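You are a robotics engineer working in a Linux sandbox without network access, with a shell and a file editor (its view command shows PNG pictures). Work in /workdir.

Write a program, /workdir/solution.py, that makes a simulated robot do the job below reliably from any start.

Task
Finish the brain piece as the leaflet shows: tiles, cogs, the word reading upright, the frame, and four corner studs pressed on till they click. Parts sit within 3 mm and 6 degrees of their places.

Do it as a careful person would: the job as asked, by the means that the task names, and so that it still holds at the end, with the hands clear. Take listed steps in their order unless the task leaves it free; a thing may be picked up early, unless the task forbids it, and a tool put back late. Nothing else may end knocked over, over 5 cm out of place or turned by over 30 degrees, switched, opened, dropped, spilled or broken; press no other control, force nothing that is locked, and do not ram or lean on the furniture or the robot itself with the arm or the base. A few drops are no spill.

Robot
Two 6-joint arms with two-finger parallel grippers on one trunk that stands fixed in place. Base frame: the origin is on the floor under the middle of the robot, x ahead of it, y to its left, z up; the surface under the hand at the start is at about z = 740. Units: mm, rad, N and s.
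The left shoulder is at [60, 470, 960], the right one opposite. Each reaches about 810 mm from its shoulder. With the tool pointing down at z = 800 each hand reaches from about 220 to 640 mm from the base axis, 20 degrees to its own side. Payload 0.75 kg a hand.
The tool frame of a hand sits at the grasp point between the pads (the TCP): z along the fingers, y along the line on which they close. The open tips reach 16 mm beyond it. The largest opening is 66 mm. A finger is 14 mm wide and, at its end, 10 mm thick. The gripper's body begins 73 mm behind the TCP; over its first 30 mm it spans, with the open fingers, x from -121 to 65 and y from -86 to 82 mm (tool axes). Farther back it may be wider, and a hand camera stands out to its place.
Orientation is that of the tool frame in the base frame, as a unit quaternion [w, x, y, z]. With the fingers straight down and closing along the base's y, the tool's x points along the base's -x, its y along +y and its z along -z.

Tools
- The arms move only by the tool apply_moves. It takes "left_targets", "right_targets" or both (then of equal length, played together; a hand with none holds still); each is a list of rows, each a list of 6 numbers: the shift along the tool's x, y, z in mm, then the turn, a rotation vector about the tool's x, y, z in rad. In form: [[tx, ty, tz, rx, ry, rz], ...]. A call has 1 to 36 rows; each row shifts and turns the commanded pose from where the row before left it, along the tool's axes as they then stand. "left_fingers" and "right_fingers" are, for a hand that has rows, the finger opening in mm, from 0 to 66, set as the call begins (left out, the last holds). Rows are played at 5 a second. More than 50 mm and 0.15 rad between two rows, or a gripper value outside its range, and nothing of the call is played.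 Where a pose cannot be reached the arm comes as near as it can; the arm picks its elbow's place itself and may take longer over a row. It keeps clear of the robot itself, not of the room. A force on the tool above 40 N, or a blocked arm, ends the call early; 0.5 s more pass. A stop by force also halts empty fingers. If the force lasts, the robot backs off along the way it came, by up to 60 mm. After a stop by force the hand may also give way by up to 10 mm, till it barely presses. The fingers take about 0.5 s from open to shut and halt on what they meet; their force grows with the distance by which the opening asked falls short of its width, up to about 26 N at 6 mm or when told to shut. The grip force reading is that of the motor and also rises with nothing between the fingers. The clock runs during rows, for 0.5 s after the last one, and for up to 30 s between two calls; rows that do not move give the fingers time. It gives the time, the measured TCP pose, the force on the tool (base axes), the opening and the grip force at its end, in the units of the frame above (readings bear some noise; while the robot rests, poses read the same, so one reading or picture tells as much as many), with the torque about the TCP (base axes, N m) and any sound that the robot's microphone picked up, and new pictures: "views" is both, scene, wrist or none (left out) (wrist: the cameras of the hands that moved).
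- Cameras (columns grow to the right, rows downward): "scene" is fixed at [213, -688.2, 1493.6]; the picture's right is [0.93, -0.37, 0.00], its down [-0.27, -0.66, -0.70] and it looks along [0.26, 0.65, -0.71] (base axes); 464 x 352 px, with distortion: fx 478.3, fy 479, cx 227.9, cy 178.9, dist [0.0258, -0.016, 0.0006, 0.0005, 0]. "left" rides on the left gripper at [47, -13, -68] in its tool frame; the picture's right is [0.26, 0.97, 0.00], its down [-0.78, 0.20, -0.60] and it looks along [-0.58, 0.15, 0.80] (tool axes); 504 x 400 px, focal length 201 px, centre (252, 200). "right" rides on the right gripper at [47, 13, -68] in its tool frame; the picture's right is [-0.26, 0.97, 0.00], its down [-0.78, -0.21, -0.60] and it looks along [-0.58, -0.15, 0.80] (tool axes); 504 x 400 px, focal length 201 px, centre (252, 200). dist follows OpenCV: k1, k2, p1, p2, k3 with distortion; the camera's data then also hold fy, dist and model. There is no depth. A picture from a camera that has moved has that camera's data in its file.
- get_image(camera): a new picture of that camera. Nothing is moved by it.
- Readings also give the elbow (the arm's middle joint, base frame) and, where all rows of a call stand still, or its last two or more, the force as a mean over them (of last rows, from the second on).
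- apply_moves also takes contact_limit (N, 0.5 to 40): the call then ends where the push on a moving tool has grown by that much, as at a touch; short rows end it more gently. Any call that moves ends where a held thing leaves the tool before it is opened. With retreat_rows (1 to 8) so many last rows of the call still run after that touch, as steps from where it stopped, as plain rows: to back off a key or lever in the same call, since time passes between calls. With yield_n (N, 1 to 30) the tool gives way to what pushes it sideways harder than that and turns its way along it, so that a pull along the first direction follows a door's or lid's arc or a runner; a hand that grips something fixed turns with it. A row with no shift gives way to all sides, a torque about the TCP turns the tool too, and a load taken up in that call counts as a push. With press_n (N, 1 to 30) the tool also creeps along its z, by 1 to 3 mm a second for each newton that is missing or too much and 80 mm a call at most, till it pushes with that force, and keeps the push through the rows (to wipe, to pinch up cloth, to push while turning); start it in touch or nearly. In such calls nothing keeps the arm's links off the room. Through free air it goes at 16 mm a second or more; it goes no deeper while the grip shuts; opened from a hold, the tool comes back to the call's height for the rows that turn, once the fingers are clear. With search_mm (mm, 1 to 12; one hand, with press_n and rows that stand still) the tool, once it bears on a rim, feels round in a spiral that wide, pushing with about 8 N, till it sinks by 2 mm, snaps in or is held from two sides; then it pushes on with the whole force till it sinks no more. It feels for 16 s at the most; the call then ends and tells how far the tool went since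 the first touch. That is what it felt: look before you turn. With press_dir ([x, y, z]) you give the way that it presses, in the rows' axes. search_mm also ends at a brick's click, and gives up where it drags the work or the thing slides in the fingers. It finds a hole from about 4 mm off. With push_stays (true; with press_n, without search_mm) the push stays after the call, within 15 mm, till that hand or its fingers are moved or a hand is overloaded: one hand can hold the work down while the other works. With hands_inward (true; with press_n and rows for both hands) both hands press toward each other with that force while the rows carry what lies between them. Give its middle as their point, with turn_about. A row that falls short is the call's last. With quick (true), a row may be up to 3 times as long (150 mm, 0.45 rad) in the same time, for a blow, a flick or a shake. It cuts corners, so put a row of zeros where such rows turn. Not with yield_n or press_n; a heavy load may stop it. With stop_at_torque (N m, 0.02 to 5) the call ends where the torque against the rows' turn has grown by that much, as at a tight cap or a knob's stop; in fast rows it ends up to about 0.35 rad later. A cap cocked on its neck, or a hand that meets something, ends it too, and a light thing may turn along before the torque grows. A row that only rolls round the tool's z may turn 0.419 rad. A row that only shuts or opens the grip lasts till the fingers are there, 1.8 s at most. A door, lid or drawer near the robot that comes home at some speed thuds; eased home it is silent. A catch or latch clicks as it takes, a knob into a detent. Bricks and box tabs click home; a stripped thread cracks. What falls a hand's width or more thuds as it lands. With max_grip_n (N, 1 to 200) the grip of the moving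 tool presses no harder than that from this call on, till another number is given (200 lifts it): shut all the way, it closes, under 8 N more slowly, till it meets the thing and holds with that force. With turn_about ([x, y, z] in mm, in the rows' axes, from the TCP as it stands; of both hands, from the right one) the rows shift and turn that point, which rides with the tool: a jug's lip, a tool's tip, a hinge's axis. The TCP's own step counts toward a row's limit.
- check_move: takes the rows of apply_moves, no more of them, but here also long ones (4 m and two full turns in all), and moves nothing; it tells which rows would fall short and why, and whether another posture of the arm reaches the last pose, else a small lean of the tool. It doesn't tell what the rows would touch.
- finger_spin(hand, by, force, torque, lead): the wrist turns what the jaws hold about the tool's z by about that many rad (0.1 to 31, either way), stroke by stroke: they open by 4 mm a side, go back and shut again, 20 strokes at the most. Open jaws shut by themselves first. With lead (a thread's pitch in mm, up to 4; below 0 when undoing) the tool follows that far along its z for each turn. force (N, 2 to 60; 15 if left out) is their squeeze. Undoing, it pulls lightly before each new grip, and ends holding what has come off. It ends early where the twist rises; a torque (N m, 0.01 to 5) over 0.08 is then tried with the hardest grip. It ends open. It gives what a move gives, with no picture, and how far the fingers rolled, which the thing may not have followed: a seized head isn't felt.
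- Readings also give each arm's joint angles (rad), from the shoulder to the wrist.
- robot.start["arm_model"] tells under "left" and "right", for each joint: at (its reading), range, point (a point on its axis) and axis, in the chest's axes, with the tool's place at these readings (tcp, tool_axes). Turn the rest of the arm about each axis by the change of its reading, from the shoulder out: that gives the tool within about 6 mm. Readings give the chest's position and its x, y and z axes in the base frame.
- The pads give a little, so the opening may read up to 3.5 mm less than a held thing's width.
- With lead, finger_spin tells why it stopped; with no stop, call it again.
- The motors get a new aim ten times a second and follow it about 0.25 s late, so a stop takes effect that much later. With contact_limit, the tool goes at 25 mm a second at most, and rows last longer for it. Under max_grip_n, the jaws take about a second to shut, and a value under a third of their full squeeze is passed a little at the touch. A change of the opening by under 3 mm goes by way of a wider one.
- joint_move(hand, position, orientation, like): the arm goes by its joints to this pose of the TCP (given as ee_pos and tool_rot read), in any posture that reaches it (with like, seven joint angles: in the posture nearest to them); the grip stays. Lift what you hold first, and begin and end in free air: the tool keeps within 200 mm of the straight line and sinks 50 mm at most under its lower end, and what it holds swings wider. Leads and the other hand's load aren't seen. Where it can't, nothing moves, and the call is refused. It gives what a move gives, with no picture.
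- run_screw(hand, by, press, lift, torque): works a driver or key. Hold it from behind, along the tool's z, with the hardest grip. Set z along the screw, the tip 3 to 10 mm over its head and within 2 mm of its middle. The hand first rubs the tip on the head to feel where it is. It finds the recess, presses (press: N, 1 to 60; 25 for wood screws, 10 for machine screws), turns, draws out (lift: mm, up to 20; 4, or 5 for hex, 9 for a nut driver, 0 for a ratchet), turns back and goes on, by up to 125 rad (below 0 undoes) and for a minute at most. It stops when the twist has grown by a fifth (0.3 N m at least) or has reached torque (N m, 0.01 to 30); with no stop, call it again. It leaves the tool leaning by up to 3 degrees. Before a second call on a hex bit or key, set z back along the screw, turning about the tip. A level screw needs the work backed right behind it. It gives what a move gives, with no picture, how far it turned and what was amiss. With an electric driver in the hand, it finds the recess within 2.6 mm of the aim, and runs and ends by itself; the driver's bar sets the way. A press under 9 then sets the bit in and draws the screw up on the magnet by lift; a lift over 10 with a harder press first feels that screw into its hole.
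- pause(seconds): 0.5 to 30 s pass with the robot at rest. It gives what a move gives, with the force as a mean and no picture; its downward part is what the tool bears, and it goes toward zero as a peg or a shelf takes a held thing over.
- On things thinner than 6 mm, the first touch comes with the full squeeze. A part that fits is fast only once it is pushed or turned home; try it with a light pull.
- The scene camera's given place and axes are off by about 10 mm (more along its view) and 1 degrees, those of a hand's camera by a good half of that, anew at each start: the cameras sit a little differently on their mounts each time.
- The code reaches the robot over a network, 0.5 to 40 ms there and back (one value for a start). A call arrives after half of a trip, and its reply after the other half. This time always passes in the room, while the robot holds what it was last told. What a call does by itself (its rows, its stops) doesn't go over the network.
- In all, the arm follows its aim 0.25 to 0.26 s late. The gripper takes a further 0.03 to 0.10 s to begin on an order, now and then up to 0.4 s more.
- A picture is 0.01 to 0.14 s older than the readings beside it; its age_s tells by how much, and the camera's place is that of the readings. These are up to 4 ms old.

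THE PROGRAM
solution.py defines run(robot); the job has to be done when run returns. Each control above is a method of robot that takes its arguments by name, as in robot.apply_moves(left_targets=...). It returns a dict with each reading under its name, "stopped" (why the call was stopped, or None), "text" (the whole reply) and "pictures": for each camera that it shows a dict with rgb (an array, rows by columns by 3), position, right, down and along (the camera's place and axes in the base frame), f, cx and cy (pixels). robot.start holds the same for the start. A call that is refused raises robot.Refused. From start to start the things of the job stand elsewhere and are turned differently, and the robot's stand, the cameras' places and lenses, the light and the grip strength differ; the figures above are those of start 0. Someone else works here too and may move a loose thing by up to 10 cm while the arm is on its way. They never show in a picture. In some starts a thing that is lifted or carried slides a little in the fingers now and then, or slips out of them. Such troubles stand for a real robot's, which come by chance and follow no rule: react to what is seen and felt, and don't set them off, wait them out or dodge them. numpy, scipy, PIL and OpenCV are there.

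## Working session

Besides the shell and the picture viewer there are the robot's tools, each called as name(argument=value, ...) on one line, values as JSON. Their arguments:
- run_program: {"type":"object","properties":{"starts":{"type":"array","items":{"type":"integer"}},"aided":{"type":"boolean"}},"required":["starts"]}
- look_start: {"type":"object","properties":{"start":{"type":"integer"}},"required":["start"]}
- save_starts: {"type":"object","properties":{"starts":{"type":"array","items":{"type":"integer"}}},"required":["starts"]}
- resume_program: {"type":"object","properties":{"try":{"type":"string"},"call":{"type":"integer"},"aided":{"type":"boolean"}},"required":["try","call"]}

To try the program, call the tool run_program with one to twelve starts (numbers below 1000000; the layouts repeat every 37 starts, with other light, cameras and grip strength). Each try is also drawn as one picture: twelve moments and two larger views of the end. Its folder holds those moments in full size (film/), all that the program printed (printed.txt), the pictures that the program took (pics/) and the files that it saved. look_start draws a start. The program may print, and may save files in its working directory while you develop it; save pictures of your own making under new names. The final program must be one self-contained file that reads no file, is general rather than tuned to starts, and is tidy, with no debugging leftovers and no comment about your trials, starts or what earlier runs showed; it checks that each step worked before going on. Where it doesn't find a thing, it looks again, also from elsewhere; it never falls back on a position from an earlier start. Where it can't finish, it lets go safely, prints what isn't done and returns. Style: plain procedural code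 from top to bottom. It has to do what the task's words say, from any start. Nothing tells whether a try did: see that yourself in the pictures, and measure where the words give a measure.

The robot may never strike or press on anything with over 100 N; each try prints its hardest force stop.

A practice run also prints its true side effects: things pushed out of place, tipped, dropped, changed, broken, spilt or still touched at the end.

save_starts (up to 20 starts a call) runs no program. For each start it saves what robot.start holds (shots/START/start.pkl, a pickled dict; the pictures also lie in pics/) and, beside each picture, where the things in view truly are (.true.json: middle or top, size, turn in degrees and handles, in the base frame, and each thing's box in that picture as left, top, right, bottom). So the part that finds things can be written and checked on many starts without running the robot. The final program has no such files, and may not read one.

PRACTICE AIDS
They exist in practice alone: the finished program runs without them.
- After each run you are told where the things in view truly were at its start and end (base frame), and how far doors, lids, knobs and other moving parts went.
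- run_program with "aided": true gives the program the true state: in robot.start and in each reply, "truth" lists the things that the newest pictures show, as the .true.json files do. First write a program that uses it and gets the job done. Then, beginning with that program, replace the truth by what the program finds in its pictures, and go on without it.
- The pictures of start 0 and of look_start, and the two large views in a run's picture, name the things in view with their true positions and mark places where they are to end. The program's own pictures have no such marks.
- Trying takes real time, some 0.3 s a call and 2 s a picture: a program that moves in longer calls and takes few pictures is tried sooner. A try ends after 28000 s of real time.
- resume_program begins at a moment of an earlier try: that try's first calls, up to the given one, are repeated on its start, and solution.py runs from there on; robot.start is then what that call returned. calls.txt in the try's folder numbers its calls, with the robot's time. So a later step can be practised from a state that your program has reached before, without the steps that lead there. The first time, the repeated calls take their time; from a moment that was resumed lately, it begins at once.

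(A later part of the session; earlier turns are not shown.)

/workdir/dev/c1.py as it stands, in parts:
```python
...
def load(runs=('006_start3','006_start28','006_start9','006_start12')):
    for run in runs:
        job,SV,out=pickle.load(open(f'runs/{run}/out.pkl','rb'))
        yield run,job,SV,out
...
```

```bash
cd /workdir; cat src/50_calib.py src/55_survey.py src/60_detect.py; cat dev/wrap.py dev/x1.py
```

```text
# ---------------------------------------------------------------- maps of the table

MAP_LOW, MAP_HIGH = np.array([160.0, -680.0]), np.array([880.0, 680.0])


def map_grid(cell):
    return np.meshgrid(*(np.arange(low, high, cell) for low, high in zip(MAP_LOW, MAP_HIGH)), indexing="ij", sparse=True)


def table_map(job, view, z, cell, others=(), slant=2.1):
    """A view laid flat on the plane at height z (rows along x, columns along y), and where it holds."""
    _, camera, blocks, _ = sight_of(job, view, others)
    rows, columns = view["rgb"].shape[:2]
    grid = np.dstack(np.meshgrid(np.arange(0, columns, 4), np.arange(0, rows, 4))) + 1.5
    rays = unit(np.dstack([(grid - view["centre"]) / view["f"], np.ones(grid.shape[:2])]).reshape(-1, 3))
    sinking = -rays @ camera[2, :3]
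    ends = rays * (camera[2, 3] - z) / np.maximum(sinking, 0.1)[:, None]
    free = (sinking > 1 / slant) & ~hidden(np.zeros(3), ends, blocks, 2.5)
    free = cv2.resize(np.uint8(free.reshape(grid.shape[:2])), (columns, rows), interpolation=cv2.INTER_NEAREST)
    lens = np.array([[view["f"], 0, view["centre"][0]], [0, view["f"], view["centre"][1]], [0, 0, 1]])
    warp = lens @ (inverse(camera) @ [[0, cell, MAP_LOW[0]], [cell, 0, MAP_LOW[1]], [0, 0, z], [0, 0, 1]])[:3]
    x, y = map_grid(cell)
    flat, valid = (cv2.warpPerspective(picture, warp, (y.size, x.size), flags=cv2.WARP_INVERSE_MAP | way)
                   for picture, way in ((view["rgb"], cv2.INTER_LINEAR), (free, cv2.INTER_NEAREST)))
    return flat, (valid > 0) & (np.hypot(x - camera[0, 3], y - camera[1, 3]) < slant * (camera[2, 3] - z))


def match_pattern(flat, valid, cell, pattern, size, yaws):
    """Where a pattern (a function of u and v, 0 where it tells nothing) best fits a map."""
    best = (-1.0, None)
    valid = valid.astype(np.float32)
    flat = flat.astype(np.float32) * valid
    x, y = np.meshgrid(*[np.arange(-size, size + 1) * cell] * 2, indexing="ij")
    for yaw in yaws:
        wanted = pattern(x * np.cos(yaw) + y * np.sin(yaw), y * np.cos(yaw) - x * np.sin(yaw)).astype(np.float32)
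        used = (wanted != 0).astype(np.float32)
        count, sum_a, sum_aa, sum_b, sum_bb, sum_ab = (
            cv2.filter2D(a, -1, b, borderType=cv2.BORDER_CONSTANT) for a, b in (
                (valid, used), (flat, used), (flat * flat, used), (valid, wanted), (valid, wanted ** 2),
                (flat, wanted)))
        count = np.maximum(count, 1)
        spread = np.maximum(sum_aa - sum_a ** 2 / count, 0.02 * count) * np.maximum(sum_bb - sum_b ** 2 / count, 1)
        score = (sum_ab - sum_a * sum_b / count) / np.sqrt(spread) * np.sqrt(count / used.sum())
        at = np.unravel_index(np.argmax(score), score.shape)
        if score[at] > best[0]:
            best = (float(score[at]), (*(MAP_LOW + np.array(at) * cell), yaw))
    return best


def panel_pattern(u, v):
    out = np.where(np.maximum(abs(u), abs(v)) < 100, 0.3, np.where(np.maximum(abs(u), abs(v)) < 112, 1.1, 0))
    out[(abs(u - 11.8) < 51) & (abs(v - 12) < 53)] = 1.7
    for centre in POCKETS.values():
        out[np.maximum(abs(u - centre[0]), abs(v - centre[1])) < 10] = 0.2
    for centre in AXLES.values():
        out[np.hypot(u - centre[0], v - centre[1]) < 7] = 1.2
    return out


def spot_panel(job, view, yaws):
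    """A score and the panel's rough pose in one view."""
    flat, valid = table_map(job, view, PANEL_Z + 2, 4.0)
    score, (x, y, yaw) = match_pattern(np.log(flat.mean(2) + 25), valid, 4.0, panel_pattern, 40, yaws)
    return score, level(x, y, PANEL_Z, yaw)


# ---------------------------------------------------------------- calibration

def measure_fingers(job, hand, views):
    """Finds how the camera sits on the hand from the open fingers, which are dark in every view."""
    brightest = np.sort([view["raw"].mean(2) for view in views], axis=0)[-2].astype(np.float32)
    limit = cv2.threshold(brightest.astype(np.uint8), 0, 255, cv2.THRESH_OTSU)[0]
    outline_only = cv2.GaussianBlur(np.float32(200) * (brightest > 0.8 * limit), (0, 0), 1)
    to_camera = frame_shift_matrix(inverse(MOUNT[hand]))
    stiffness, fit = to_camera.T @ held_to(ARM_SPREAD[6:12]) @ to_camera, {"pose": np.eye(4)}
    for gray, reaches in ((outline_only, (40, 40, 30, 20, 12, 8, 5)), (brightest, (3, 2, 2))):
        sight = (dict(views[0], rgb=np.dstack([gray] * 3)), MOUNT[hand], [], 0)
        fit = fit_shape(finger_shape(66.0), fit["pose"], [sight], np.eye(4), stiffness, reaches)
    if fit["match"] > 0.6:
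        job[hand]["mount"] = inverse(fit["pose"]) @ MOUNT[hand]
        job[hand]["errors"][6:12] = untwist(inverse(MOUNT[hand]) @ job[hand]["mount"])
    return fit["match"] > 0.6


def calibration_misses(job, hand, errors, panel):
    """How badly an arm's errors and the panel's pose explain all that its camera has measured."""
    arm, mount = job[hand], camera_mount(hand, errors)
    misses = [untwist(mount @ inverse(arm["mount"])) / [0.4, 0.15, 0.4, 0.3 * DEG, 0.3 * DEG, 0.2 * DEG]]
    for joints, seen, root in arm["keys"]:
        misses.append(root @ untwist(mount @ seen @ inverse(panel) @ true_tool(hand, joints, errors)))
    return np.array(misses)


def calibrate(job, rounds=2):
    """Fits the errors of both arms and the panel's place to all key views."""
    size = len(ARM_SPREAD)
    scale = np.r_[ARM_SPREAD, ARM_SPREAD, 100, 100, 1]
    state = np.r_[job["left"]["errors"], job["right"]["errors"], job["panel"][:2, 3], yaw_of(job["panel"])]
    for _ in range(rounds):
        normal = np.diag(np.r_[np.ones(2 * size), 0.01, 0.01, 0.01])
        pull = np.r_[-state[:-3] / scale[:-3], 0, 0, 0]
        for number, hand in enumerate(HANDS):
            if "mount" not in job[hand]:
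                continue
            columns = np.r_[number * size:(number + 1) * size, 2 * size:2 * size + 3]
            tries = [state[columns] + nudge for nudge in np.vstack([0 * columns, np.diag(scale[columns] * 1e-4)])]
            misses = np.array([calibration_misses(job, hand, own[:-3], level(own[-3], own[-2], PANEL_Z, own[-1]))
                               for own in tries])
            weight = np.repeat(1 / np.sqrt(1 + (misses[0] ** 2).sum(1) / 20), 6)
            slopes = (misses[1:] - misses[0]).reshape(len(columns), -1) / 1e-4
            normal[np.ix_(columns, columns)] += (slopes * weight) @ slopes.T
            pull[columns] -= slopes @ (weight * misses[0].ravel())
        state = state + np.linalg.solve(normal, pull) * scale
    job["left"]["errors"], job["right"]["errors"] = state[:size], state[size:-3]
    job["panel"] = level(state[-3], state[-2], PANEL_Z, state[-1])


def track_panel(job, view, start, spread, reaches, others=()):
    """The panel's pose as one view shows it; spread tells how far off the tool may be."""
    to_tool = frame_shift_matrix(inverse(view_tool(job, view)) @ start)
    stiffness = to_tool.T @ held_to([spread] * 3 + [spread * 0.2 * DEG] * 3) @ to_tool
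    return fit_shape(job["panel shape"], start, [sight_of(job, view, others)], start, stiffness, reaches)


def add_key(job, view, fit):
    """Keeps a view of the panel for the calibration."""
    hand = view["hand"]
    seen = inverse(view_tool(job, view)) @ fit["pose"]
    to_panel = frame_shift_matrix(inverse(seen))
    information = to_panel.T @ fit["information"] @ to_panel + held_to([30] * 3 + [0.2] * 3)
    spread = np.linalg.inv(information) + np.diag(np.array([0.2] * 3 + [0.06 * DEG] * 3) ** 2)
    in_camera = inverse(view_camera(job, view)) @ fit["pose"]
    job[hand]["keys"].append((view["joints"], in_camera, np.linalg.cholesky(np.linalg.inv(spread)).T))


# ---------------------------------------------------------------- the first look round

# Poses of the left hand as x, y, z, heading and lean (degrees); the right hand mirrors them.
REST = (310, 400, 980, 0, 0)
SURVEY = [(310, 330, 950, 10, -8), (330, 170, 950, -35, -5), (400, 30, 940, -75, 8), (400, 70, 900, -5, 5),
          (470, 60, 950, -5, 22), (520, 230, 960, -25, 14), (480, 400, 950, 25, 8)]


def mirrored(hand, x, y, z, heading, lean):
    return pose(tool_rot(heading * SIDE[hand] * DEG, lean * DEG), (x, y * SIDE[hand], z))


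def start_job(robot):
    job = {"robot": robot, "shapes": {"panel": panel_shape()}}
    for hand in HANDS:
        job[hand] = {"errors": np.zeros(len(ARM_SPREAD)), "aim": read_pose(robot.start, hand), "opening": 66.0,
                     "band": DEAD_BAND.copy(), "balance": np.ones(3, np.float32), "keys": []}
    take_readings(job, robot.start)
    return job


def learn_arm(job, hand, views):
    """Calibrates an arm on those of its views that show the panel; False if too few do."""
    for view in views:
        if "panel" not in job:
            score, start = spot_panel(job, view, np.arange(0, 360, 7.5) * DEG)
        elif len(job[hand]["keys"]) < 3:
            score, start = spot_panel(job, view, yaw_of(job["panel"]) + np.arange(-9, 10, 3) * DEG)
        else:
            score, start = 1.0, job["panel"]
        fit = track_panel(job, view, start, 15, (10, 8, 6, 4, 3, 2, 2))
        if score > 0.45 and fit["match"] > 0.7 and fit["count"] > 150:
            job.setdefault("panel", start)
            add_key(job, view, fit)
            calibrate(job)
    return len(job[hand]["keys"]) >= 2


def survey(job, hand, stations):
    views = [move(job, hand, [mirrored(hand, *station)], rest=3, opening=66, look=True) for station in stations]
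    move(job, hand, [mirrored(hand, *REST)])
    return views


# ---------------------------------------------------------------- finding things

MAP_CELL = 2.0
LEAST_CONTRAST = 0.22


def in_frame(frame, x, y):
    """Places on the map in a level frame's own axes."""
    x, y = x - frame[0, 3], y - frame[1, 3]
    return x * frame[0, 0] + y * frame[1, 0], x * frame[0, 1] + y * frame[1, 1]


def balance_colours(job, hand, views):
    """Scales a camera's colours so that the board round the panel is gray."""
    u, v = in_frame(job["panel"], *map_grid(4.0))
    around = (np.maximum(abs(u), abs(v)) > 115) & (np.hypot(u, v) < 190)
    colours = np.vstack([flat[valid & around] for flat, valid in (table_map(job, view, BOARD_Z, 4.0) for view in views)])
    blueness = colours[:, 2] / (colours[:, 0] + 1)
    job[hand]["balance"] *= 130 / np.median(colours[blueness > np.median(blueness)], axis=0)
    for view in views:
        view["rgb"] = view["raw"] * job[hand]["balance"]


def evidence_maps(job, views, z, others=(), slant=2.1):
    """For each tint, how strongly the views show it at each place, and where they see at all."""
    x, y = map_grid(MAP_CELL)
    maps = {tint: np.zeros((x.size, y.size), np.float32) for tint in (RED, TEAL, GOLD, GRAY, LIGHT, DARK)}
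    weights = np.zeros((x.size, y.size), np.float32)
    for view in views:
        flat, valid = table_map(job, view, z, MAP_CELL, others, slant)
        if not valid.any():
            continue
        eye = view_camera(job, view)[:3, 3]
        weight = (100 * (eye[2] - z) / ((x - eye[0]) ** 2 + (y - eye[1]) ** 2 + (eye[2] - z) ** 2))[valid] ** 4
        colours = flat[valid]
        shade = np.clip(colours.mean(1), 1, 255)
        usual = np.full(valid.shape, np.median(shade), np.uint8)
        usual[valid] = shade
        shown = {tint: likeness(colours, tint) for tint in (RED, TEAL, GOLD, GRAY)}
        shown[LIGHT] = ramp(shade / np.maximum(cv2.medianBlur(usual, 41)[valid], 80), 1.03, 1.35) * shown[GRAY]
        shown[DARK] = 1 - ramp(colours.min(1), 60, 190)
        for tint in maps:
            maps[tint][valid] += weight * shown[tint]
        weights[valid] += weight
    return {tint: maps[tint] / (weights + 1e-12) for tint in maps}, weights > 0


def remember(job, views, slant):
    """Writes what the views show into the job's maps of the table."""
    maps, seen = evidence_maps(job, views, BOARD_Z + 7, [job["leaflet"]], slant)
    job["maps"] = {tint: np.where(seen, maps[tint], job["maps"].get(tint, np.float32(0))) for tint in maps}


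def scan(evidence, depth, reach, yaws, inside, outside, coarse=1):
    """The best contrast between the inside of a figure and its surround at each place, and its yaw.

    depth(u, v) tells how far a point lies inside the figure; inside and outside are ranges of it.
    """
    count = int(reach / MAP_CELL / coarse)
    x, y = np.meshgrid(*[np.arange(-count, count + 1) * MAP_CELL * coarse] * 2, indexing="ij")
    small = cv2.resize(evidence, None, fx=1 / coarse, fy=1 / coarse, interpolation=cv2.INTER_AREA)
    best, best_yaw = np.full(small.shape, -1, np.float32), np.zeros(small.shape, np.float32)
    for yaw in yaws:
        deep = depth(*in_frame(level(0, 0, 0, yaw), x, y))
        inner, outer = ((deep >= low) & (deep < high) for low, high in (inside, outside))
        score = cv2.filter2D(small, -1, np.float32(inner / inner.sum() - outer / outer.sum()),
                             borderType=cv2.BORDER_CONSTANT)
        best_yaw[score > best] = yaw
        best = np.maximum(best, score)
    return (cv2.resize(best, evidence.shape[::-1], interpolation=cv2.INTER_CUBIC),
            cv2.resize(best_yaw, evidence.shape[::-1], interpolation=cv2.INTER_NEAREST))


def box_depth(half_u, half_v):
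    return lambda u, v: np.minimum(half_u - abs(u), half_v - abs(v))


def peak(score, yaws, z):
    at = np.unravel_index(np.argmax(score), score.shape)
    return float(score[at]), level(*(MAP_LOW + np.array(at) * MAP_CELL), z, float(yaws[at]))


def find_furniture(job, views):
    """Finds the board and the leaflet's stand; False if either isn't seen."""
    maps, _ = evidence_maps(job, views, TABLE_Z + 3)
    score, yaws = scan(maps[GRAY], box_depth(160, 390), 440, np.arange(-12, 12.1, 0.5) * DEG, (0, 12), (-12, 0))
    board_score, board = peak(score, yaws, TABLE_Z)
    score, yaws = scan(1 - maps[DARK], lambda u, v: np.where(u < 30, np.minimum(u, 210 - abs(v)), 99), 240,
                       np.arange(-20, 20.1, 1) * DEG, (0, 20), (-12, 0))
    u, v = in_frame(board, *map_grid(MAP_CELL))
    leaflet_score, leaflet = peak(score * (u > 140) * (abs(v) < 300), yaws, TABLE_Z)
    stand = [[x, y, z] for y in (-212.0, 212.0) for x, z in ((-5, 0), (-5, 6), (128, 268), (200, 268), (200, 0))]
    job["board"] = board, shape([], [box_corners((-160, -390, -5), (160, 390, BOARD_Z - TABLE_Z))])
    job["leaflet"] = leaflet, shape([], [np.array(stand)])
    return board_score > 0.3 and leaflet_score > 0.15


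def board_depth(job, x, y):
    return box_depth(160, 390)(*in_frame(job["board"][0], x, y))


def table_depth(job, x, y):
    u, v = in_frame(job["board"][0], x, y)
    return box_depth(300, 515)(u - 88, v)


def ground_at(job, x, y):
    if box_depth(100, 100)(*in_frame(job["panel"], x, y)) > 0:
        return PANEL_Z
    return BOARD_Z if board_depth(job, x, y) > 0 else TABLE_Z


def middle_of(thing):
    return carry(thing["pose"], UP * thing["kind"]["size"][2] / 2)


def footprint(kind, frame):
    """How far each place on the map lies inside a part's outline."""
    u, v = in_frame(frame, *map_grid(MAP_CELL))
    half = kind["size"] / 2
    return box_depth(*half[:2])(u, v) if half[0] > half[1] else half[0] - np.hypot(u, v)


def forget(job, thing, margin=10):
    """Wipes a thing from the maps."""
    flat = level(*middle_of(thing), yaw_of(thing["pose"]))
    job["maps"][thing["kind"]["colour"]] *= footprint(thing["kind"], flat) < -margin


def detect(job):
    """Lists the loose parts that the maps show, as many of each kind as are still needed."""
    x, y = map_grid(MAP_CELL)
    u, v = in_frame(job["leaflet"][0], x, y)
    free = (table_depth(job, x, y) > -5) & ~((u > -8) & (abs(v) < 214))
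    maps = {tint: evidence * free for tint, evidence in job["maps"].items()}
    u, v = in_frame(job["panel"], x, y)
    for centre in CORNERS + list(AXLES.values()):
        maps[GOLD] *= np.hypot(u - centre[0], v - centre[1]) > 12
    maps[LIGHT] *= box_depth(58, 59)(u - 12, v - 12) < 0
    for thing in job["placed"]:
        maps[thing["kind"]["colour"]] *= footprint(thing["kind"], thing["pose"]) < -20
    for thing in job["mistaken"]:
        maps[thing["kind"]["colour"]] *= footprint(thing["kind"], thing["pose"]) < 0
    job["loose"] = []
    for kind in sorted(job["kinds"].values(), key=lambda kind: -kind["size"][0]):
        half, evidence = kind["size"] / 2, maps[kind["colour"]]
        if half[0] > half[1]:
            depth, turns = box_depth(*half[:2]), np.arange(0, 180, 3 if half[0] > 50 else 10) * DEG
        else:
            depth, turns = (lambda u, v: half[0] - np.hypot(u, v)), [0.0]
        needed = sum(name == kind["name"] for name, _ in STEPS) - sum(thing["kind"] is kind for thing in job["placed"])
        for _ in range(needed):
            score, yaws = scan(evidence, depth, half[0] + 14, turns, (1, 99), (-11, -4), 2 if half[0] > 50 else 1)
            best, frame = peak(score, yaws, 0)
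            if best > LEAST_CONTRAST:
                evidence *= footprint(kind, frame) < -8
                frame[2, 3] = ground_at(job, *frame[:2, 3])
                job["loose"].append({"kind": kind, "pose": frame, "score": best})



# ======== dev wrapper
import pickle, time
class Logged:
    def __init__(s, robot):
        s.r = robot; s.start = robot.start; s.Refused = robot.Refused; s.f = open('log.pkl', 'wb'); s.n = 0; s.tag = ''
        s.truth = robot.start.get('truth'); s.dump('start', {}, robot.start)
    def dump(s, k, a, r):
        pickle.dump((k, dict(a, tag=s.tag), r), s.f); s.f.flush()
    def __getattr__(s, name):
        def call(**a):
            r = getattr(s.r, name)(**a); s.n += 1; s.dump(name, a, r)
            return r
        return call
np.set_printoptions(suppress=True, linewidth=200, precision=2)
def keep(name, obj):
    pickle.dump(obj, open(name, 'wb'))
def slim(job):
    return {k: v for k, v in job.items() if k not in ('robot', 'reply')}
def run(robot):
    robot = Logged(robot); job = start_job(robot)
    T = pickle.load(open('/workdir/dev/truth0.pkl', 'rb'))
    import os; S = int(os.getcwd().split('start')[-1]) % 37
    for hand in HANDS: move(job, hand, [mirrored(hand, *REST)])
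    SV = {}
    for hand in HANDS:
        V = SV[hand] = survey(job, hand, SURVEY)
        ok = measure_fingers(job, hand, V)
        print(hand, ok, learn_arm(job, hand, [V[i] for i in (2, 3, 1, 4, 5, 0)]), len(job[hand]['keys']), job['panel'][:2, 3], yaw_of(job['panel']) / DEG)
    out = []; seen = set(); last = None
    for t in sorted(T[S], key=lambda t: t['centre'][1]):
        n = t['name']
        if n in ('mounted brain panel', 'gray project board', 'brain piece leaflet', 'red t-shirt'): continue
        c = np.array(t['centre'], float); hand = 'left' if c[1] > 0 else 'right'
        if c[0] > 580 or (n in seen and t.get('tilt', 0) < 30): continue
        if last and last != hand: move(job, last, [shift(0, 0, 100) @ tool_now(job, last), mirrored(last, *REST)])
        last = hand
        tools = []
        for dz, dh in ((75, 0), (40, 0), (40, 50), (40, -50)):
            for lean in range(0, 36, 3):
                tool = pose(tool_rot(azimuth(hand, c) + dh * DEG, lean * DEG), c + [0, 0, dz + 8])
                if wrist_reach(hand, tool) < 590: tools.append(tool); break
        if len(tools) < 3: continue
        seen.add(n)
        for i, tool in enumerate(tools):
            path = [tool]
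            if i == 0: path = [pose(tool_now(job, hand)[:3, :3], np.r_[tool_now(job, hand)[:2, 3], max(850, tool_now(job, hand)[2, 3])]), pose(tool[:3, :3], np.r_[c[:2], 850]), tool]
            v = move(job, hand, path, rest=3, look=True)
            e = untwist(inverse(tool) @ tool_now(job, hand))
            out.append((t, v, e))
    move(job, last, [shift(0, 0, 100) @ tool_now(job, last), mirrored(last, *REST)])
    E = np.array([o[2] for o in out]); print(len(out), E.mean(0)[:3], E.std(0)[:3], E.std(0)[3:] / DEG)
    keep('out.pkl', (slim(job), SV, out))
```

```bash
cd /workdir; cat src/70_plan.py; cat dev/p1.py; cat dev/d1.py; ls runs
```

```text
# ---------------------------------------------------------------- planning

PLANNED_REACH = 596.0
LEANS = np.arange(-30, 51, 5) * DEG
# Cuts through a finger: z, x from and to, and y from and to beyond the tip.
FINGER_CUTS = [(16.5, -2, 9, 0, 4), (10, -4, 10.5, 0, 7), (2, -6.5, 11.5, 1, 10), (-8, -10, 13.5, 2, 13),
               (-21, -14, 16, 3, 18), (-35, -19, 20, 4, 45), (-55, -26, 24, 6, 55)]
BODY_POINTS = ([(x, y, -73) for x in (-35, 35) for y in (-86, -43, 0, 43, 86)]
               + [(x, y, z) for y in (-28, 0, 28) for x, z in ((68, -73), (47, -64), (-80, -73), (-121, -73), (-121, -135))]
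               + [(x, y, -200) for x in (-45, 45) for y in (-45, 45)])
TIP = np.array([3.5, 0, 16.2])


def obstacles(job, skip=None):
    return ([job["board"], job["leaflet"], (job["panel"], job["panel shape"])]
            + [(thing["pose"], thing["kind"]) for thing in job["placed"] + job["loose"] if thing is not skip])


def height_maps(job, skip=None):
    """The height of everything on a millimetre grid: with a slight margin, with a wide one, and its lows."""
    x, y = map_grid(1.0)
    top = np.full((x.size, y.size), TABLE_Z, np.float32)
    for frame, model in obstacles(job, skip):
        corners = carry(frame, model["corners"])[:, :2] - MAP_LOW
        rows, columns = (slice(max(int(low), 0), max(int(high) + 2, 0)) for low, high in zip(corners.min(0), corners.max(0)))
        for planes in model["solids"]:
            nx, ny, nz, offset = moved_solid(frame, planes).T[..., None, None]
            nz = np.where(abs(nz) < 1e-6, 1e-6, nz)
            z = -(nx * x[rows] + ny * y[:, columns] + offset) / nz
            upper, lower = np.where(nz > 0, z, np.inf).min(0), np.where(nz < 0, z, -np.inf).max(0)
            top[rows, columns] = np.maximum(top[rows, columns], np.where(upper > lower, upper, 0))
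    near, wide = (cv2.getStructuringElement(cv2.MORPH_ELLIPSE, (size, size)) for size in (5, 17))
    return {"near": cv2.dilate(top, near), "wide": cv2.dilate(top, wide),
            "low": cv2.erode(np.where(table_depth(job, x, y) > 0, top, np.float32(0)), wide)}


def look_up(heights, points):
    cells = np.clip(np.round(points[..., :2] - MAP_LOW).astype(int), 0, np.array(heights.shape) - 1)
    return heights[cells[..., 0], cells[..., 1]]


def hand_points(widths, gap):
    """Points on the hand, for each width of a grip that opens by the gap on each side."""
    fingers = np.array([(x, side * y, z, side) for z, x0, x1, y0, y1 in FINGER_CUTS for side in (-1, 1)
                        for x in (x0, (x0 + x1) / 2, x1) for y in (y0, (y0 + y1 + gap) / 2, y1 + gap)])
    points = np.vstack([fingers, np.c_[BODY_POINTS, np.zeros(len(BODY_POINTS))]])
    return points[:, :3] + np.multiply.outer(np.asarray(widths) / 2, np.outer(points[:, 3], [0, 1, 0]))


def carry_all(frames, points):
    return points @ frames[..., :3, :3].swapaxes(-1, -2) + frames[..., None, :3, 3]


def within_limits(hand, tools, reach):
    joints = backward(hand, tools) / DEG
    return ((wrist_reach(hand, tools) < reach) & (joints[..., 1] < 64) & (joints[..., 2] < 65) & (abs(joints[..., 3]) < 75)
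            & (joints[..., 4] > 18) & (joints[..., 4] < 118) & (abs(joints[..., 5]) < 165))


def tool_costs(world, hand, tools, widths, gap):
    """How awkward each tool pose is; endless where the arm can't take it or the hand would touch something."""
    costs = np.full(tools.shape[:-2], np.inf)
    able = within_limits(hand, tools, PLANNED_REACH)
    tools = tools[able]
    points = carry_all(tools, hand_points(np.broadcast_to(widths, able.shape)[able], gap))
    touching, crowded = (points[..., 2] - look_up(world[name], points) < 0.3 for name in ("near", "wide"))
    joints = backward(hand, tools)
    cost = (((1 + tools[:, 2, 2]) * 12) + (tools[:, 2, 1] / 0.12) ** 2 + (joints[:, 5] / 2.5) ** 2 + (joints[:, 3] / 0.9) ** 2
            + (np.maximum(wrist_reach(hand, tools) - 560, 0) / 28) ** 2 + 0.25 * crowded.sum(1))
    costs[able] = np.where(touching.any(1), np.inf, cost)
    return costs


def resting_frame(thing):
    """The frame at a part's middle, within the part, whose axes are its own and whose z points up the most."""
    rot = max(Rotation.create_group("O").as_matrix(), key=lambda rot: (thing["pose"][:3, :3] @ rot)[2, 2] + 1e-3 * rot.trace())
    return pose(np.round(rot), UP * thing["kind"]["size"][2] / 2)


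def grasp_table(kind, rest, rough=False):
    """The ways to hold a part that rests like this: tool poses in the part's frame, like ones along the first axis.

    Rough ways meet the part askew; they only serve to fetch it from where no square grip reaches.
    """
    upright, on_end, is_round = rest[2, 2] > 0.5, abs(rest[2, 2]) > 0.5, kind["turns"] == ROUND
    extent, rows = abs(rest[:3, :3]).T @ kind["size"], []
    turns, count = kind["turns"] if upright else 1, ROUND if is_round and on_end else 4
    offsets = {200: np.arange(-20, 66, 16 if rough else 8), 60: (-14, 0, 14)}.get(kind["size"][0], (0,))
    skews = np.array([0] if count == ROUND or not rough else [-30, -15, 0, 15, 30]) * DEG
    rolls = np.array([-18, -9, 0, 9, 18] if rough else [0]) * DEG
    for heading in np.arange(count // turns) * 2 * np.pi / count:
        ahead, closing = rot_z(heading).T[:2]
        width = kind["size"][0] if count == ROUND else abs(closing) @ extent
        if width > 61 or (is_round and abs(rest[2, :3] @ closing) > 0.5):
            continue
        for lean, offset, higher, skew, roll in product(LEANS, offsets if width < 50 else (0,), (0, 3), skews, rolls):
            if upright:
                contact = UP * (kind["grip"] + 5.5 * abs(np.sin(lean)) + higher - extent[2] / 2)
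            else:
                contact = UP * (higher / 2 - 1) - rest[2, :3] * 2.5 * is_round
            rot = rot_z(heading + skew) @ rot_x(roll) @ tool_rot(0, lean)
            wide = width / np.cos(skew) + 24 * abs(np.tan(skew)) + 10 * abs(np.sin(roll))
            cost = (0.6 * higher + 3 * (width > 50) + (skew / 0.2) ** 2
                    + (((offset - 44) / 30) ** 2 if extent[0] > 100 else abs(offset) / 10))
            if wide < 62:
                rows.append((rest @ pose(rot, contact - offset * ahead - rot @ TIP), wide, cost, lean, heading))
    table = dict(zip(("tools", "width", "cost", "lean", "heading"), map(np.array, zip(*rows))))
    return dict(table, tools=np.array([level(0, 0, 0, turn * 2 * np.pi / turns) @ table["tools"] for turn in range(turns)]))


def grasp_costs(world, hand, frame, table, gap, wanted=True):
    """For each way to hold a part at this pose, its cost and which of the like ones is best."""
    costs = np.full(table["tools"].shape[:2], np.inf)
    wanted = np.broadcast_to(wanted, costs.shape[1])
    if wanted.any():
        costs[:, wanted] = tool_costs(world, hand, frame @ table["tools"][:, wanted], table["width"][wanted], gap)
    return costs.min(0), costs.argmin(0)


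def free_spots(world, kind):
    """Level poses on bare, flat ground with room for a part and the fingers round it."""
    half = kind["size"][:2] / 2 + [4, 12] if kind["size"][0] > 100 else np.full(2, kind["size"][0] / 2 + 14)
    patch = np.array([(u, v, 0) for u, v in product(*(np.linspace(-reach, reach, int(reach / 6) + 2) for reach in half))])
    places = np.array(list(product(np.arange(230, 620, 12.0), np.arange(-408, 409, 24.0), [0])))
    found = []
    for yaw in np.arange(0, 360, 30) * DEG:
        spots = np.tile(level(0, 0, 0, yaw), (len(places), 1, 1))
        spots[:, :3, 3] = places
        spots[:, 2, 3] = look_up(world["near"], carry_all(spots, patch)).max(1)
        lows = look_up(world["low"], carry_all(spots, patch * [*np.maximum(1 - 16 / half, 0), 0])).min(1)
        found.append(spots[(spots[:, 2, 3] < BOARD_Z + 0.5) & (spots[:, 2, 3] - lows < 0.5)])
    return np.vstack(found)


def plan_entry(hand, table, choice, like, target, final):
    return {"hand": hand, "grasp": table["tools"][like, choice], "width": table["width"][choice], "target": target,
            "final": final}


def plan_transfer(job, world, thing, goal, table, picks):
    """Straight to the goal if one hand can do that, else to a spot from which one can; None if there is no way."""
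    kind = thing["kind"]
    places = {hand: grasp_costs(world, hand, goal, table, 2.5)[0] + table["cost"] for hand in HANDS}
    hand = min(HANDS, key=lambda hand: (picks[hand][0] + places[hand]).min())
    choice = np.argmin(picks[hand][0] + places[hand])
    if np.isfinite(picks[hand][0][choice] + places[hand][choice]) and not thing.get("askew"):
        return plan_entry(hand, table, choice, picks[hand][1][choice], goal, True)
    if not any(np.isfinite(picks[hand][0]).any() for hand in HANDS):
        return None
    spots = free_spots(world, kind)
    spots = spots[np.arctan2(spots[:, 1, 0], spots[:, 0, 0]) % (2 * np.pi) < 2 * np.pi / kind["turns"] - 0.01]
    giver, taker = (min(HANDS, key=lambda hand: costs[hand].min()) for costs in ({h: picks[h][0] for h in HANDS}, places))
    far = np.maximum(*(np.linalg.norm(spots[:, :2, 3] - shoulder(hand)[:2], axis=1) for hand in (giver, taker)))
    near = np.linalg.norm(spots[:, :2, 3] - thing["pose"][:2, 3], axis=1)
    best, found = (np.inf, None), 0
    for spot in spots[np.argsort(np.maximum(far, 480) + 0.1 * near)][:500]:
        onward = min((grasp_costs(world, hand, spot, table, 5, np.isfinite(places[hand]))[0] + places[hand]).min() for hand in HANDS)
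        for hand in HANDS if np.isfinite(onward) else ():
            puts, likes = grasp_costs(world, hand, spot, table, 5, np.isfinite(picks[hand][0]))
            costs = onward + puts + picks[hand][0] + table["cost"]
            choice = np.argmin(costs)
            found += np.isfinite(costs[choice])
            if costs[choice] < best[0]:
                best = costs[choice], plan_entry(hand, table, choice, picks[hand][1][choice], spot, False)
        if found > 25:
            break
    return best[1]


def plan_set_down(world, thing, rest, table, picks, turns):
    """Brings a part to a handy spot, tipping it toward upright by one of the given turns on the way."""
    kind, best = thing["kind"], (np.inf, None)
    spots = free_spots(world, kind)
    wanted_tilt = 0 if rest[2, 2] > -0.5 else np.pi / 2
    for hand, turn in product(HANDS, np.array(turns) * DEG):
        away = np.linalg.norm(spots[:, :2, 3] - shoulder(hand)[:2], axis=1)
        awkward = ((away - 420) / 70) ** 2 + np.linalg.norm(spots[:, :2, 3] - thing["pose"][:2, 3], axis=1) / 200
        costs = picks[hand][0] + table["cost"] + 12 * (1 - np.cos(table["lean"] + turn)) + 3 * (abs(turn) < 65 * DEG)
        tipped = np.array([pose(rot_y(-turn) @ rot_z(-heading)) @ inverse(rest) for heading in table["heading"]])
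        useful = (abs(np.arccos(np.clip(tipped[:, 2, 2], -1, 1)) - wanted_tilt) < 35 * DEG) | (turn == 0)
        costs[~useful | (table["lean"] + turn < LEANS[0] - 0.01) | (table["lean"] + turn > LEANS[-1] + 0.01)] = np.inf
        for choice in [choice for choice in np.argsort(costs)[:6] if np.isfinite(costs[choice])]:
            targets = spots @ shift(0, 0, -carry(tipped[choice], kind["corners"])[:, 2].min()) @ tipped[choice]
            tools = targets @ table["tools"][0, choice]
            order = np.argsort(awkward + 1e3 * ~within_limits(hand, tools, PLANNED_REACH))[:400]
            total = costs[choice] + awkward[order] + tool_costs(world, hand, tools[order], table["width"][choice], 5)
            if len(total) and total.min() < best[0]:
                best = total.min(), plan_entry(hand, table, choice, picks[hand][1][choice],
                                               targets[order[np.argmin(total)]], False)
                best[1]["held"] = inverse(table["tools"][0, choice])
    return best[1]


def plan_move(job, thing, goal):
    """The next pick and put that brings a part toward its goal, or None."""
    world, rest = height_maps(job, thing), resting_frame(thing)
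    for gap, rough in ((5, False), (2.5, False), (4, True)):
        table = grasp_table(thing["kind"], rest, rough)
        picks = {hand: grasp_costs(world, hand, thing["pose"], table, gap) for hand in HANDS}
        if rough:
            plan = None
        elif rest[2, 2] > 0.5:
            plan = plan_transfer(job, world, thing, goal, table, picks)
        else:
            plan = plan_set_down(world, thing, rest, table, picks, (-70, -60, 60, 70))
        if not plan and gap < 5:
            plan = plan_set_down(world, thing, rest, table, picks, (0,))
        if plan:
            return dict(plan, gap=gap, rough=rough)
    return None


import sys,pickle,time; sys.path.insert(0,'dev'); from core import *
np.set_printoptions(suppress=True,linewidth=200,precision=1)
T=pickle.load(open('dev/truth0.pkl','rb'))
NAME={'red flower tile':'red tile','teal flower tile':'teal tile','small cog':'small cog','large cog':'large cog','word block':'word','teal frame bar':'teal bar','red frame bar':'red bar','corner stud':'stud'}
K=part_kinds(); PS=panel_shape()
def mk(S):
    p=[t for t in T[S] if 'panel' in t['name']][0]; b=[t for t in T[S] if 'board' in t['name']][0]
    job={'kinds':K,'panel shape':PS,'panel':level(*p['centre'][:2],756,p['yaw']*DEG),'placed':[],'loose':[]}
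    B=level(*b['centre'][:2],740,(b['yaw']+90)*DEG); job['board']=B,shape([], [box_corners((-160, -390, -5), (160, 390, 6))])
    stand = [[x, y, z] for y in (-212.0, 212.0) for x, z in ((-5, 0), (-5, 6), (128, 268), (200, 268), (200, 0))]
    job['leaflet']=B@shift(176,0,0),shape([],[np.array(stand)])
    for t in T[S]:
        if t['name'] in NAME:
            k=K[NAME[t['name']]]; c=np.array(t['centre'],float); R=rot_z(t['yaw']*DEG)
            if t['tilt']>60: R=R@rot_x(t['tilt']*DEG)
            elif t['tilt']>2: c[2]=746+k['size'][2]/2
            else: c[2]=t['foot_top_z'][0]+k['size'][2]/2
            job['loose'].append({'kind':k,'pose':pose(R,c)@shift(0,0,-k['size'][2]/2)})
    return job
for S in map(int,sys.argv[1:]) if len(sys.argv)>1 else range(37):
    job=mk(S); line=[]; t0=time.time()
    for name,g in STEPS:
        goal=job['panel']@g
        th=min((t for t in job['loose'] if t['kind']['name']==name),key=lambda t:np.linalg.norm(t['pose'][:2,3]-goal[:2,3])); s=''
        for n in range(6):
            pl=plan_move(job,th,goal)
            if not pl: s+='FAIL%s'%th['pose'][:2,3]; break
            tool=th['pose']@pl['grasp']; s+='%s%d'%(pl['hand'][0],round(np.degrees(np.arctan2(-tool[2,0],-tool[2,2]))))+'R'*pl['rough']+'g'*(pl['gap']<3)
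            th['pose']=pl['target']
            if pl['final']: break
            r=resting_frame(th); f=th['pose']@r; th['pose']=level(*f[:2,3],ground_at(job,*f[:2,3])+(abs(r[:3,:3]).T@th['kind']['size'])[2]/2,yaw_of(f))@inverse(r); s+='>(%d,%d)'%tuple(f[:2,3])
        job['loose']=[t for t in job['loose'] if t is not th]; th['pose']=goal; job['placed'].append(th); line.append(s)
    print(S,' '.join(line),'%.0fs'%(time.time()-t0),flush=True)
import sys,pickle,time; sys.path.insert(0,'dev'); from c2 import *
NAME={'red flower tile':'red tile','teal flower tile':'teal tile','small cog':'small cog','large cog':'large cog','word block':'word','teal frame bar':'teal bar','red frame bar':'red bar','corner stud':'stud'}
def report(job,found,S):
    used=set(); line=[]
    for t in T[S%37]:
        if t['name'] not in NAME: continue
        c=tpose(t,job,S)[:2,3]; cand=[(np.linalg.norm(f['pose'][:2,3]-c),i) for i,f in enumerate(found) if f['kind']['name']==NAME[t['name']]]
        d,i=min(cand) if cand else (999,0)
        if d<14: used.add(i); line.append('%s %.2f/%.0f'%(NAME[t['name']][:6],found[i]['score'],d))
        else: line.append('MISSED %s %s'%(t['name'],c.round()))
    print(S,' '.join(line)); print('   false:',[(f['kind']['name'],round(f['score'],2),f['pose'][:2,3].tolist()) for i,f in enumerate(found) if i not in used])
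if __name__=='__main__':
  ims=[]
  for run,job,SV,out in load():
    job['kinds']=part_kinds(); job.update(placed=[],mistaken=[],maps={}); t=time.time()
    for h in HANDS: balance_colours(job,h,SV[h])
    V=SV['left']+SV['right']; ok=find_furniture(job,V); t1=time.time(); remember(job,V,2.1); t2=time.time(); detect(job)
    print(ok,job['board'][0][:2,3],job['leaflet'][0][:2,3],np.round([t1-t,t2-t1,time.time()-t2],1))
    report(job,job['loose'],int(run.split('start')[1]))
003_start28
004_start0
005_start22
005_start5
005_start9
006_start12
006_start28
006_start3
006_start9
```

View /workdir/start0/pics/000_scene.png

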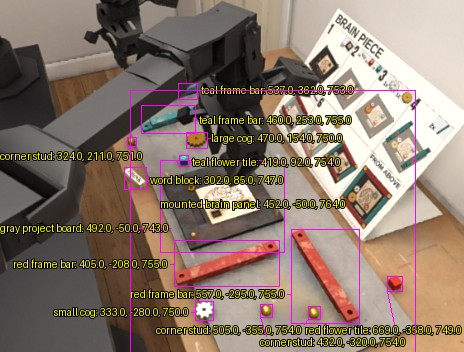

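```bash
cd /workdir; cat dev/c2.py | head -40; cat dev/mont.py; cat dev/truth_tab.txt | head -30; python3 - <<'E'
import pickle,numpy as np,cv2
job,SV,out=pickle.load(open('runs/006_start3/out.pkl','rb'))
print(len(out),[ (o[0]['name']) for o in out][::4])
ims=[o[1]['raw'] for o in out][::3][:6]
ims+= [SV['left'][3]['raw'],SV['left'][4]['raw'],SV['right'][4]['raw']]
m=np.vstack([np.hstack(ims[i:i+3]) for i in (0,3,6)])
cv2.imwrite('dev/a.png',m[...,::-1])
E
```

```text
import sys,pickle; sys.path.insert(0,'dev'); from c1 import *
T=pickle.load(open('dev/truth0.pkl','rb'))
def tpose(t,job,S):
    p=[x for x in T[S%37] if x['name']=='mounted brain panel'][0]
    P=level(p['centre'][0],p['centre'][1],756,p['yaw']*DEG)
    return job['panel']@inverse(P)@level(t['centre'][0],t['centre'][1],t['foot_top_z'][0],t['yaw']*DEG)
def rect(job,v,frame,hx,hy,z,s):
    x,y=np.meshgrid(np.arange(-hx*s,hx*s+1)/s,-np.arange(-hy*s,hy*s+1)/s)
    p=project(v,carry(inverse(view_camera(job,v))@frame,np.dstack([x,y,0*x+z])))
    return cv2.remap(cv2.cvtColor(v['raw'],cv2.COLOR_RGB2BGR),p.astype(np.float32),None,cv2.INTER_CUBIC)
if __name__=='__main__':
  ims=[];lab=[]
  for run,job,SV,out in load():
    for i,(t,v,e) in enumerate(out):
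        if 'cog' in t['name'] and i%4==1:
            f=tpose(t,job,int(run.split('start')[1])); im=rect(job,v,f,32,32,9,8); g=im.mean(2)
            b=cv2.GaussianBlur(g,(0,0),10)-cv2.GaussianBlur(g,(0,0),40); b[:180]=b[-180:]=0; b[:,:180]=b[:,-180:]=0
            r,c=np.unravel_index(b.argmin(),b.shape); f=f@shift((c-256)/8,-(r-256)/8,0); print(run,t['name'],(c-256)/8,(r-256)/8)
            im=rect(job,v,f,27,27,9,7)
            for R in ((3.5,20.5,23.5) if 'large' in t['name'] else (3.5,12.5,15.5)): cv2.circle(im,(189,189),int(R*7),(0,255,0),1)
            ims.append(im); lab.append(run)
  mont(ims,4,'dev/a.png',1,lab)
import sys, cv2, numpy as np
def mont(ims,cols,out,scale=1.0,labels=None):
    ims=[cv2.resize(i,None,fx=scale,fy=scale,interpolation=cv2.INTER_CUBIC) if scale!=1 else i.copy() for i in ims]
    H=max(i.shape[0] for i in ims);W=max(i.shape[1] for i in ims)
    o=[]
    for k,i in enumerate(ims):
        c=np.zeros((H,W,3),np.uint8);c[:i.shape[0],:i.shape[1]]=i
        if labels: cv2.putText(c,str(labels[k]),(4,16),0,0.5,(0,255,0),1)
        o.append(c)
    while len(o)%cols:o.append(o[0]*0)
    cv2.imwrite(out,np.vstack([np.hstack(o[r:r+cols]) for r in range(0,len(o),cols)]))
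if __name__=='__main__':
    out,cols,scale=sys.argv[1],int(sys.argv[2]),float(sys.argv[3])
    mont([cv2.imread(f) for f in sys.argv[4:]],cols,out,scale,[f.split('/')[-1] for f in sys.argv[4:]])
START 0 [338.1, 104.4, 1014.4] [395.2, -242.8, 1048.9] [0.0, 0.1, 959.9] [ 213.  -688.2 1493.6]
   corner stud            [324.0, 211.0, 751.0] [19.0, 19.0, 16.0] 76.0 24 [739.0, 763.0]
   corner stud            [432.0, -320.0, 754.0] [19.0, 19.0, 16.0] 38.0 0 [746.0, 761.0]
   corner stud            [505.0, -355.0, 754.0] [19.0, 19.0, 16.0] 163.0 0 [746.0, 761.0]
   corner stud            [608.0, 229.0, 754.0] [19.0, 19.0, 16.0] -93.0 0 [746.0, 761.0]
   gray project board     [492.0, -50.0, 743.0] [780.0, 320.0, 6.0] -90.0 0 [740.0, 746.0]
   large cog              [470.0, 154.0, 750.0] [47.0, 47.0, 9.0] -178.0 0 [746.0, 755.0]
   mounted brain panel    [452.0, -50.0, 764.0] [200.0, 200.0, 36.0] -90.0 0 [746.0, 782.0]
   red flower tile        [669.0, -358.0, 749.0] [17.0, 17.0, 17.0] 90.0 90 [740.0, 757.0]
   red frame bar          [405.0, -208.0, 755.0] [200.0, 24.0, 18.0] 0.0 0 [746.0, 764.0]
   red frame bar          [557.0, -295.0, 755.0] [200.0, 24.0, 18.0] -90.0 0 [746.0, 764.0]
   small cog              [333.0, -280.0, 750.0] [31.0, 31.0, 9.0] -97.0 0 [746.0, 755.0]
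   teal flower tile       [419.0, 92.0, 754.0] [17.0, 17.0, 17.0] -106.0 0 [746.0, 763.0]
   teal frame bar         [460.0, 253.0, 755.0] [200.0, 24.0, 18.0] -175.0 0 [746.0, 764.0]
   teal frame bar         [537.0, 362.0, 753.0] [200.0, 24.0, 18.0] -164.0 6 [740.0, 766.0]
   word block             [302.0, 85.0, 747.0] [60.0, 16.0, 15.0] -69.0 0 [740.0, 755.0]
START 1 [338.2, 105.3, 993.7] [369.9, -195.0, 1017.9] [0.0, 0.2, 959.9] [ 137.  -785.7 1390.9]
   corner stud            [302.0, 52.0, 748.0] [19.0, 19.0, 16.0] 173.0 0 [740.0, 755.0]
   corner stud            [323.0, 230.0, 751.0] [19.0, 19.0, 16.0] -121.0 23 [739.0, 763.0]
   corner stud            [506.0, -246.0, 754.0] [19.0, 19.0, 16.0] -105.0 0 [746.0, 761.0]
   corner stud            [614.0, -162.0, 754.0] [19.0, 19.0, 16.0] 142.0 0 [746.0, 761.0]
   gray project board     [492.0, -50.0, 743.0] [780.0, 320.0, 6.0] -90.0 0 [740.0, 746.0]
   large cog              [306.0, 147.0, 744.0] [47.0, 47.0, 9.0] -84.0 0 [740.0, 749.0]
   mounted brain panel    [452.0, -50.0, 764.0] [200.0, 200.0, 36.0] -90.0 0 [746.0, 782.0]
   red flower tile        [320.0, -94.0, 751.0] [17.0, 17.0, 17.0] 156.0 25 [740.0, 762.0]
   red frame bar          [404.0, -372.0, 755.0] [200.0, 24.0, 18.0] 163.0 0 [746.0, 764.0]
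   red frame bar          [611.0, -311.0, 755.0] [200.0, 24.0, 18.0] 85.0 0 [746.0, 764.0]
   small cog              [691.0, -332.0, 744.0] [31.0, 31.0, 9.0] 103.0 0 [740.0, 749.0]
   teal flower tile       [312.0, -54.0, 748.0] [17.0, 17.0, 17.0] 111.0 0 [740.0, 757.0]
   teal frame bar         [414.0, 385.0, 749.0] [200.0, 24.0, 18.0] 180.0 0 [740.0, 758.0]
32 ['red frame bar', 'red flower tile', 'small cog', 'corner stud', 'large cog', 'teal frame bar', 'teal flower tile', 'corner stud']
```

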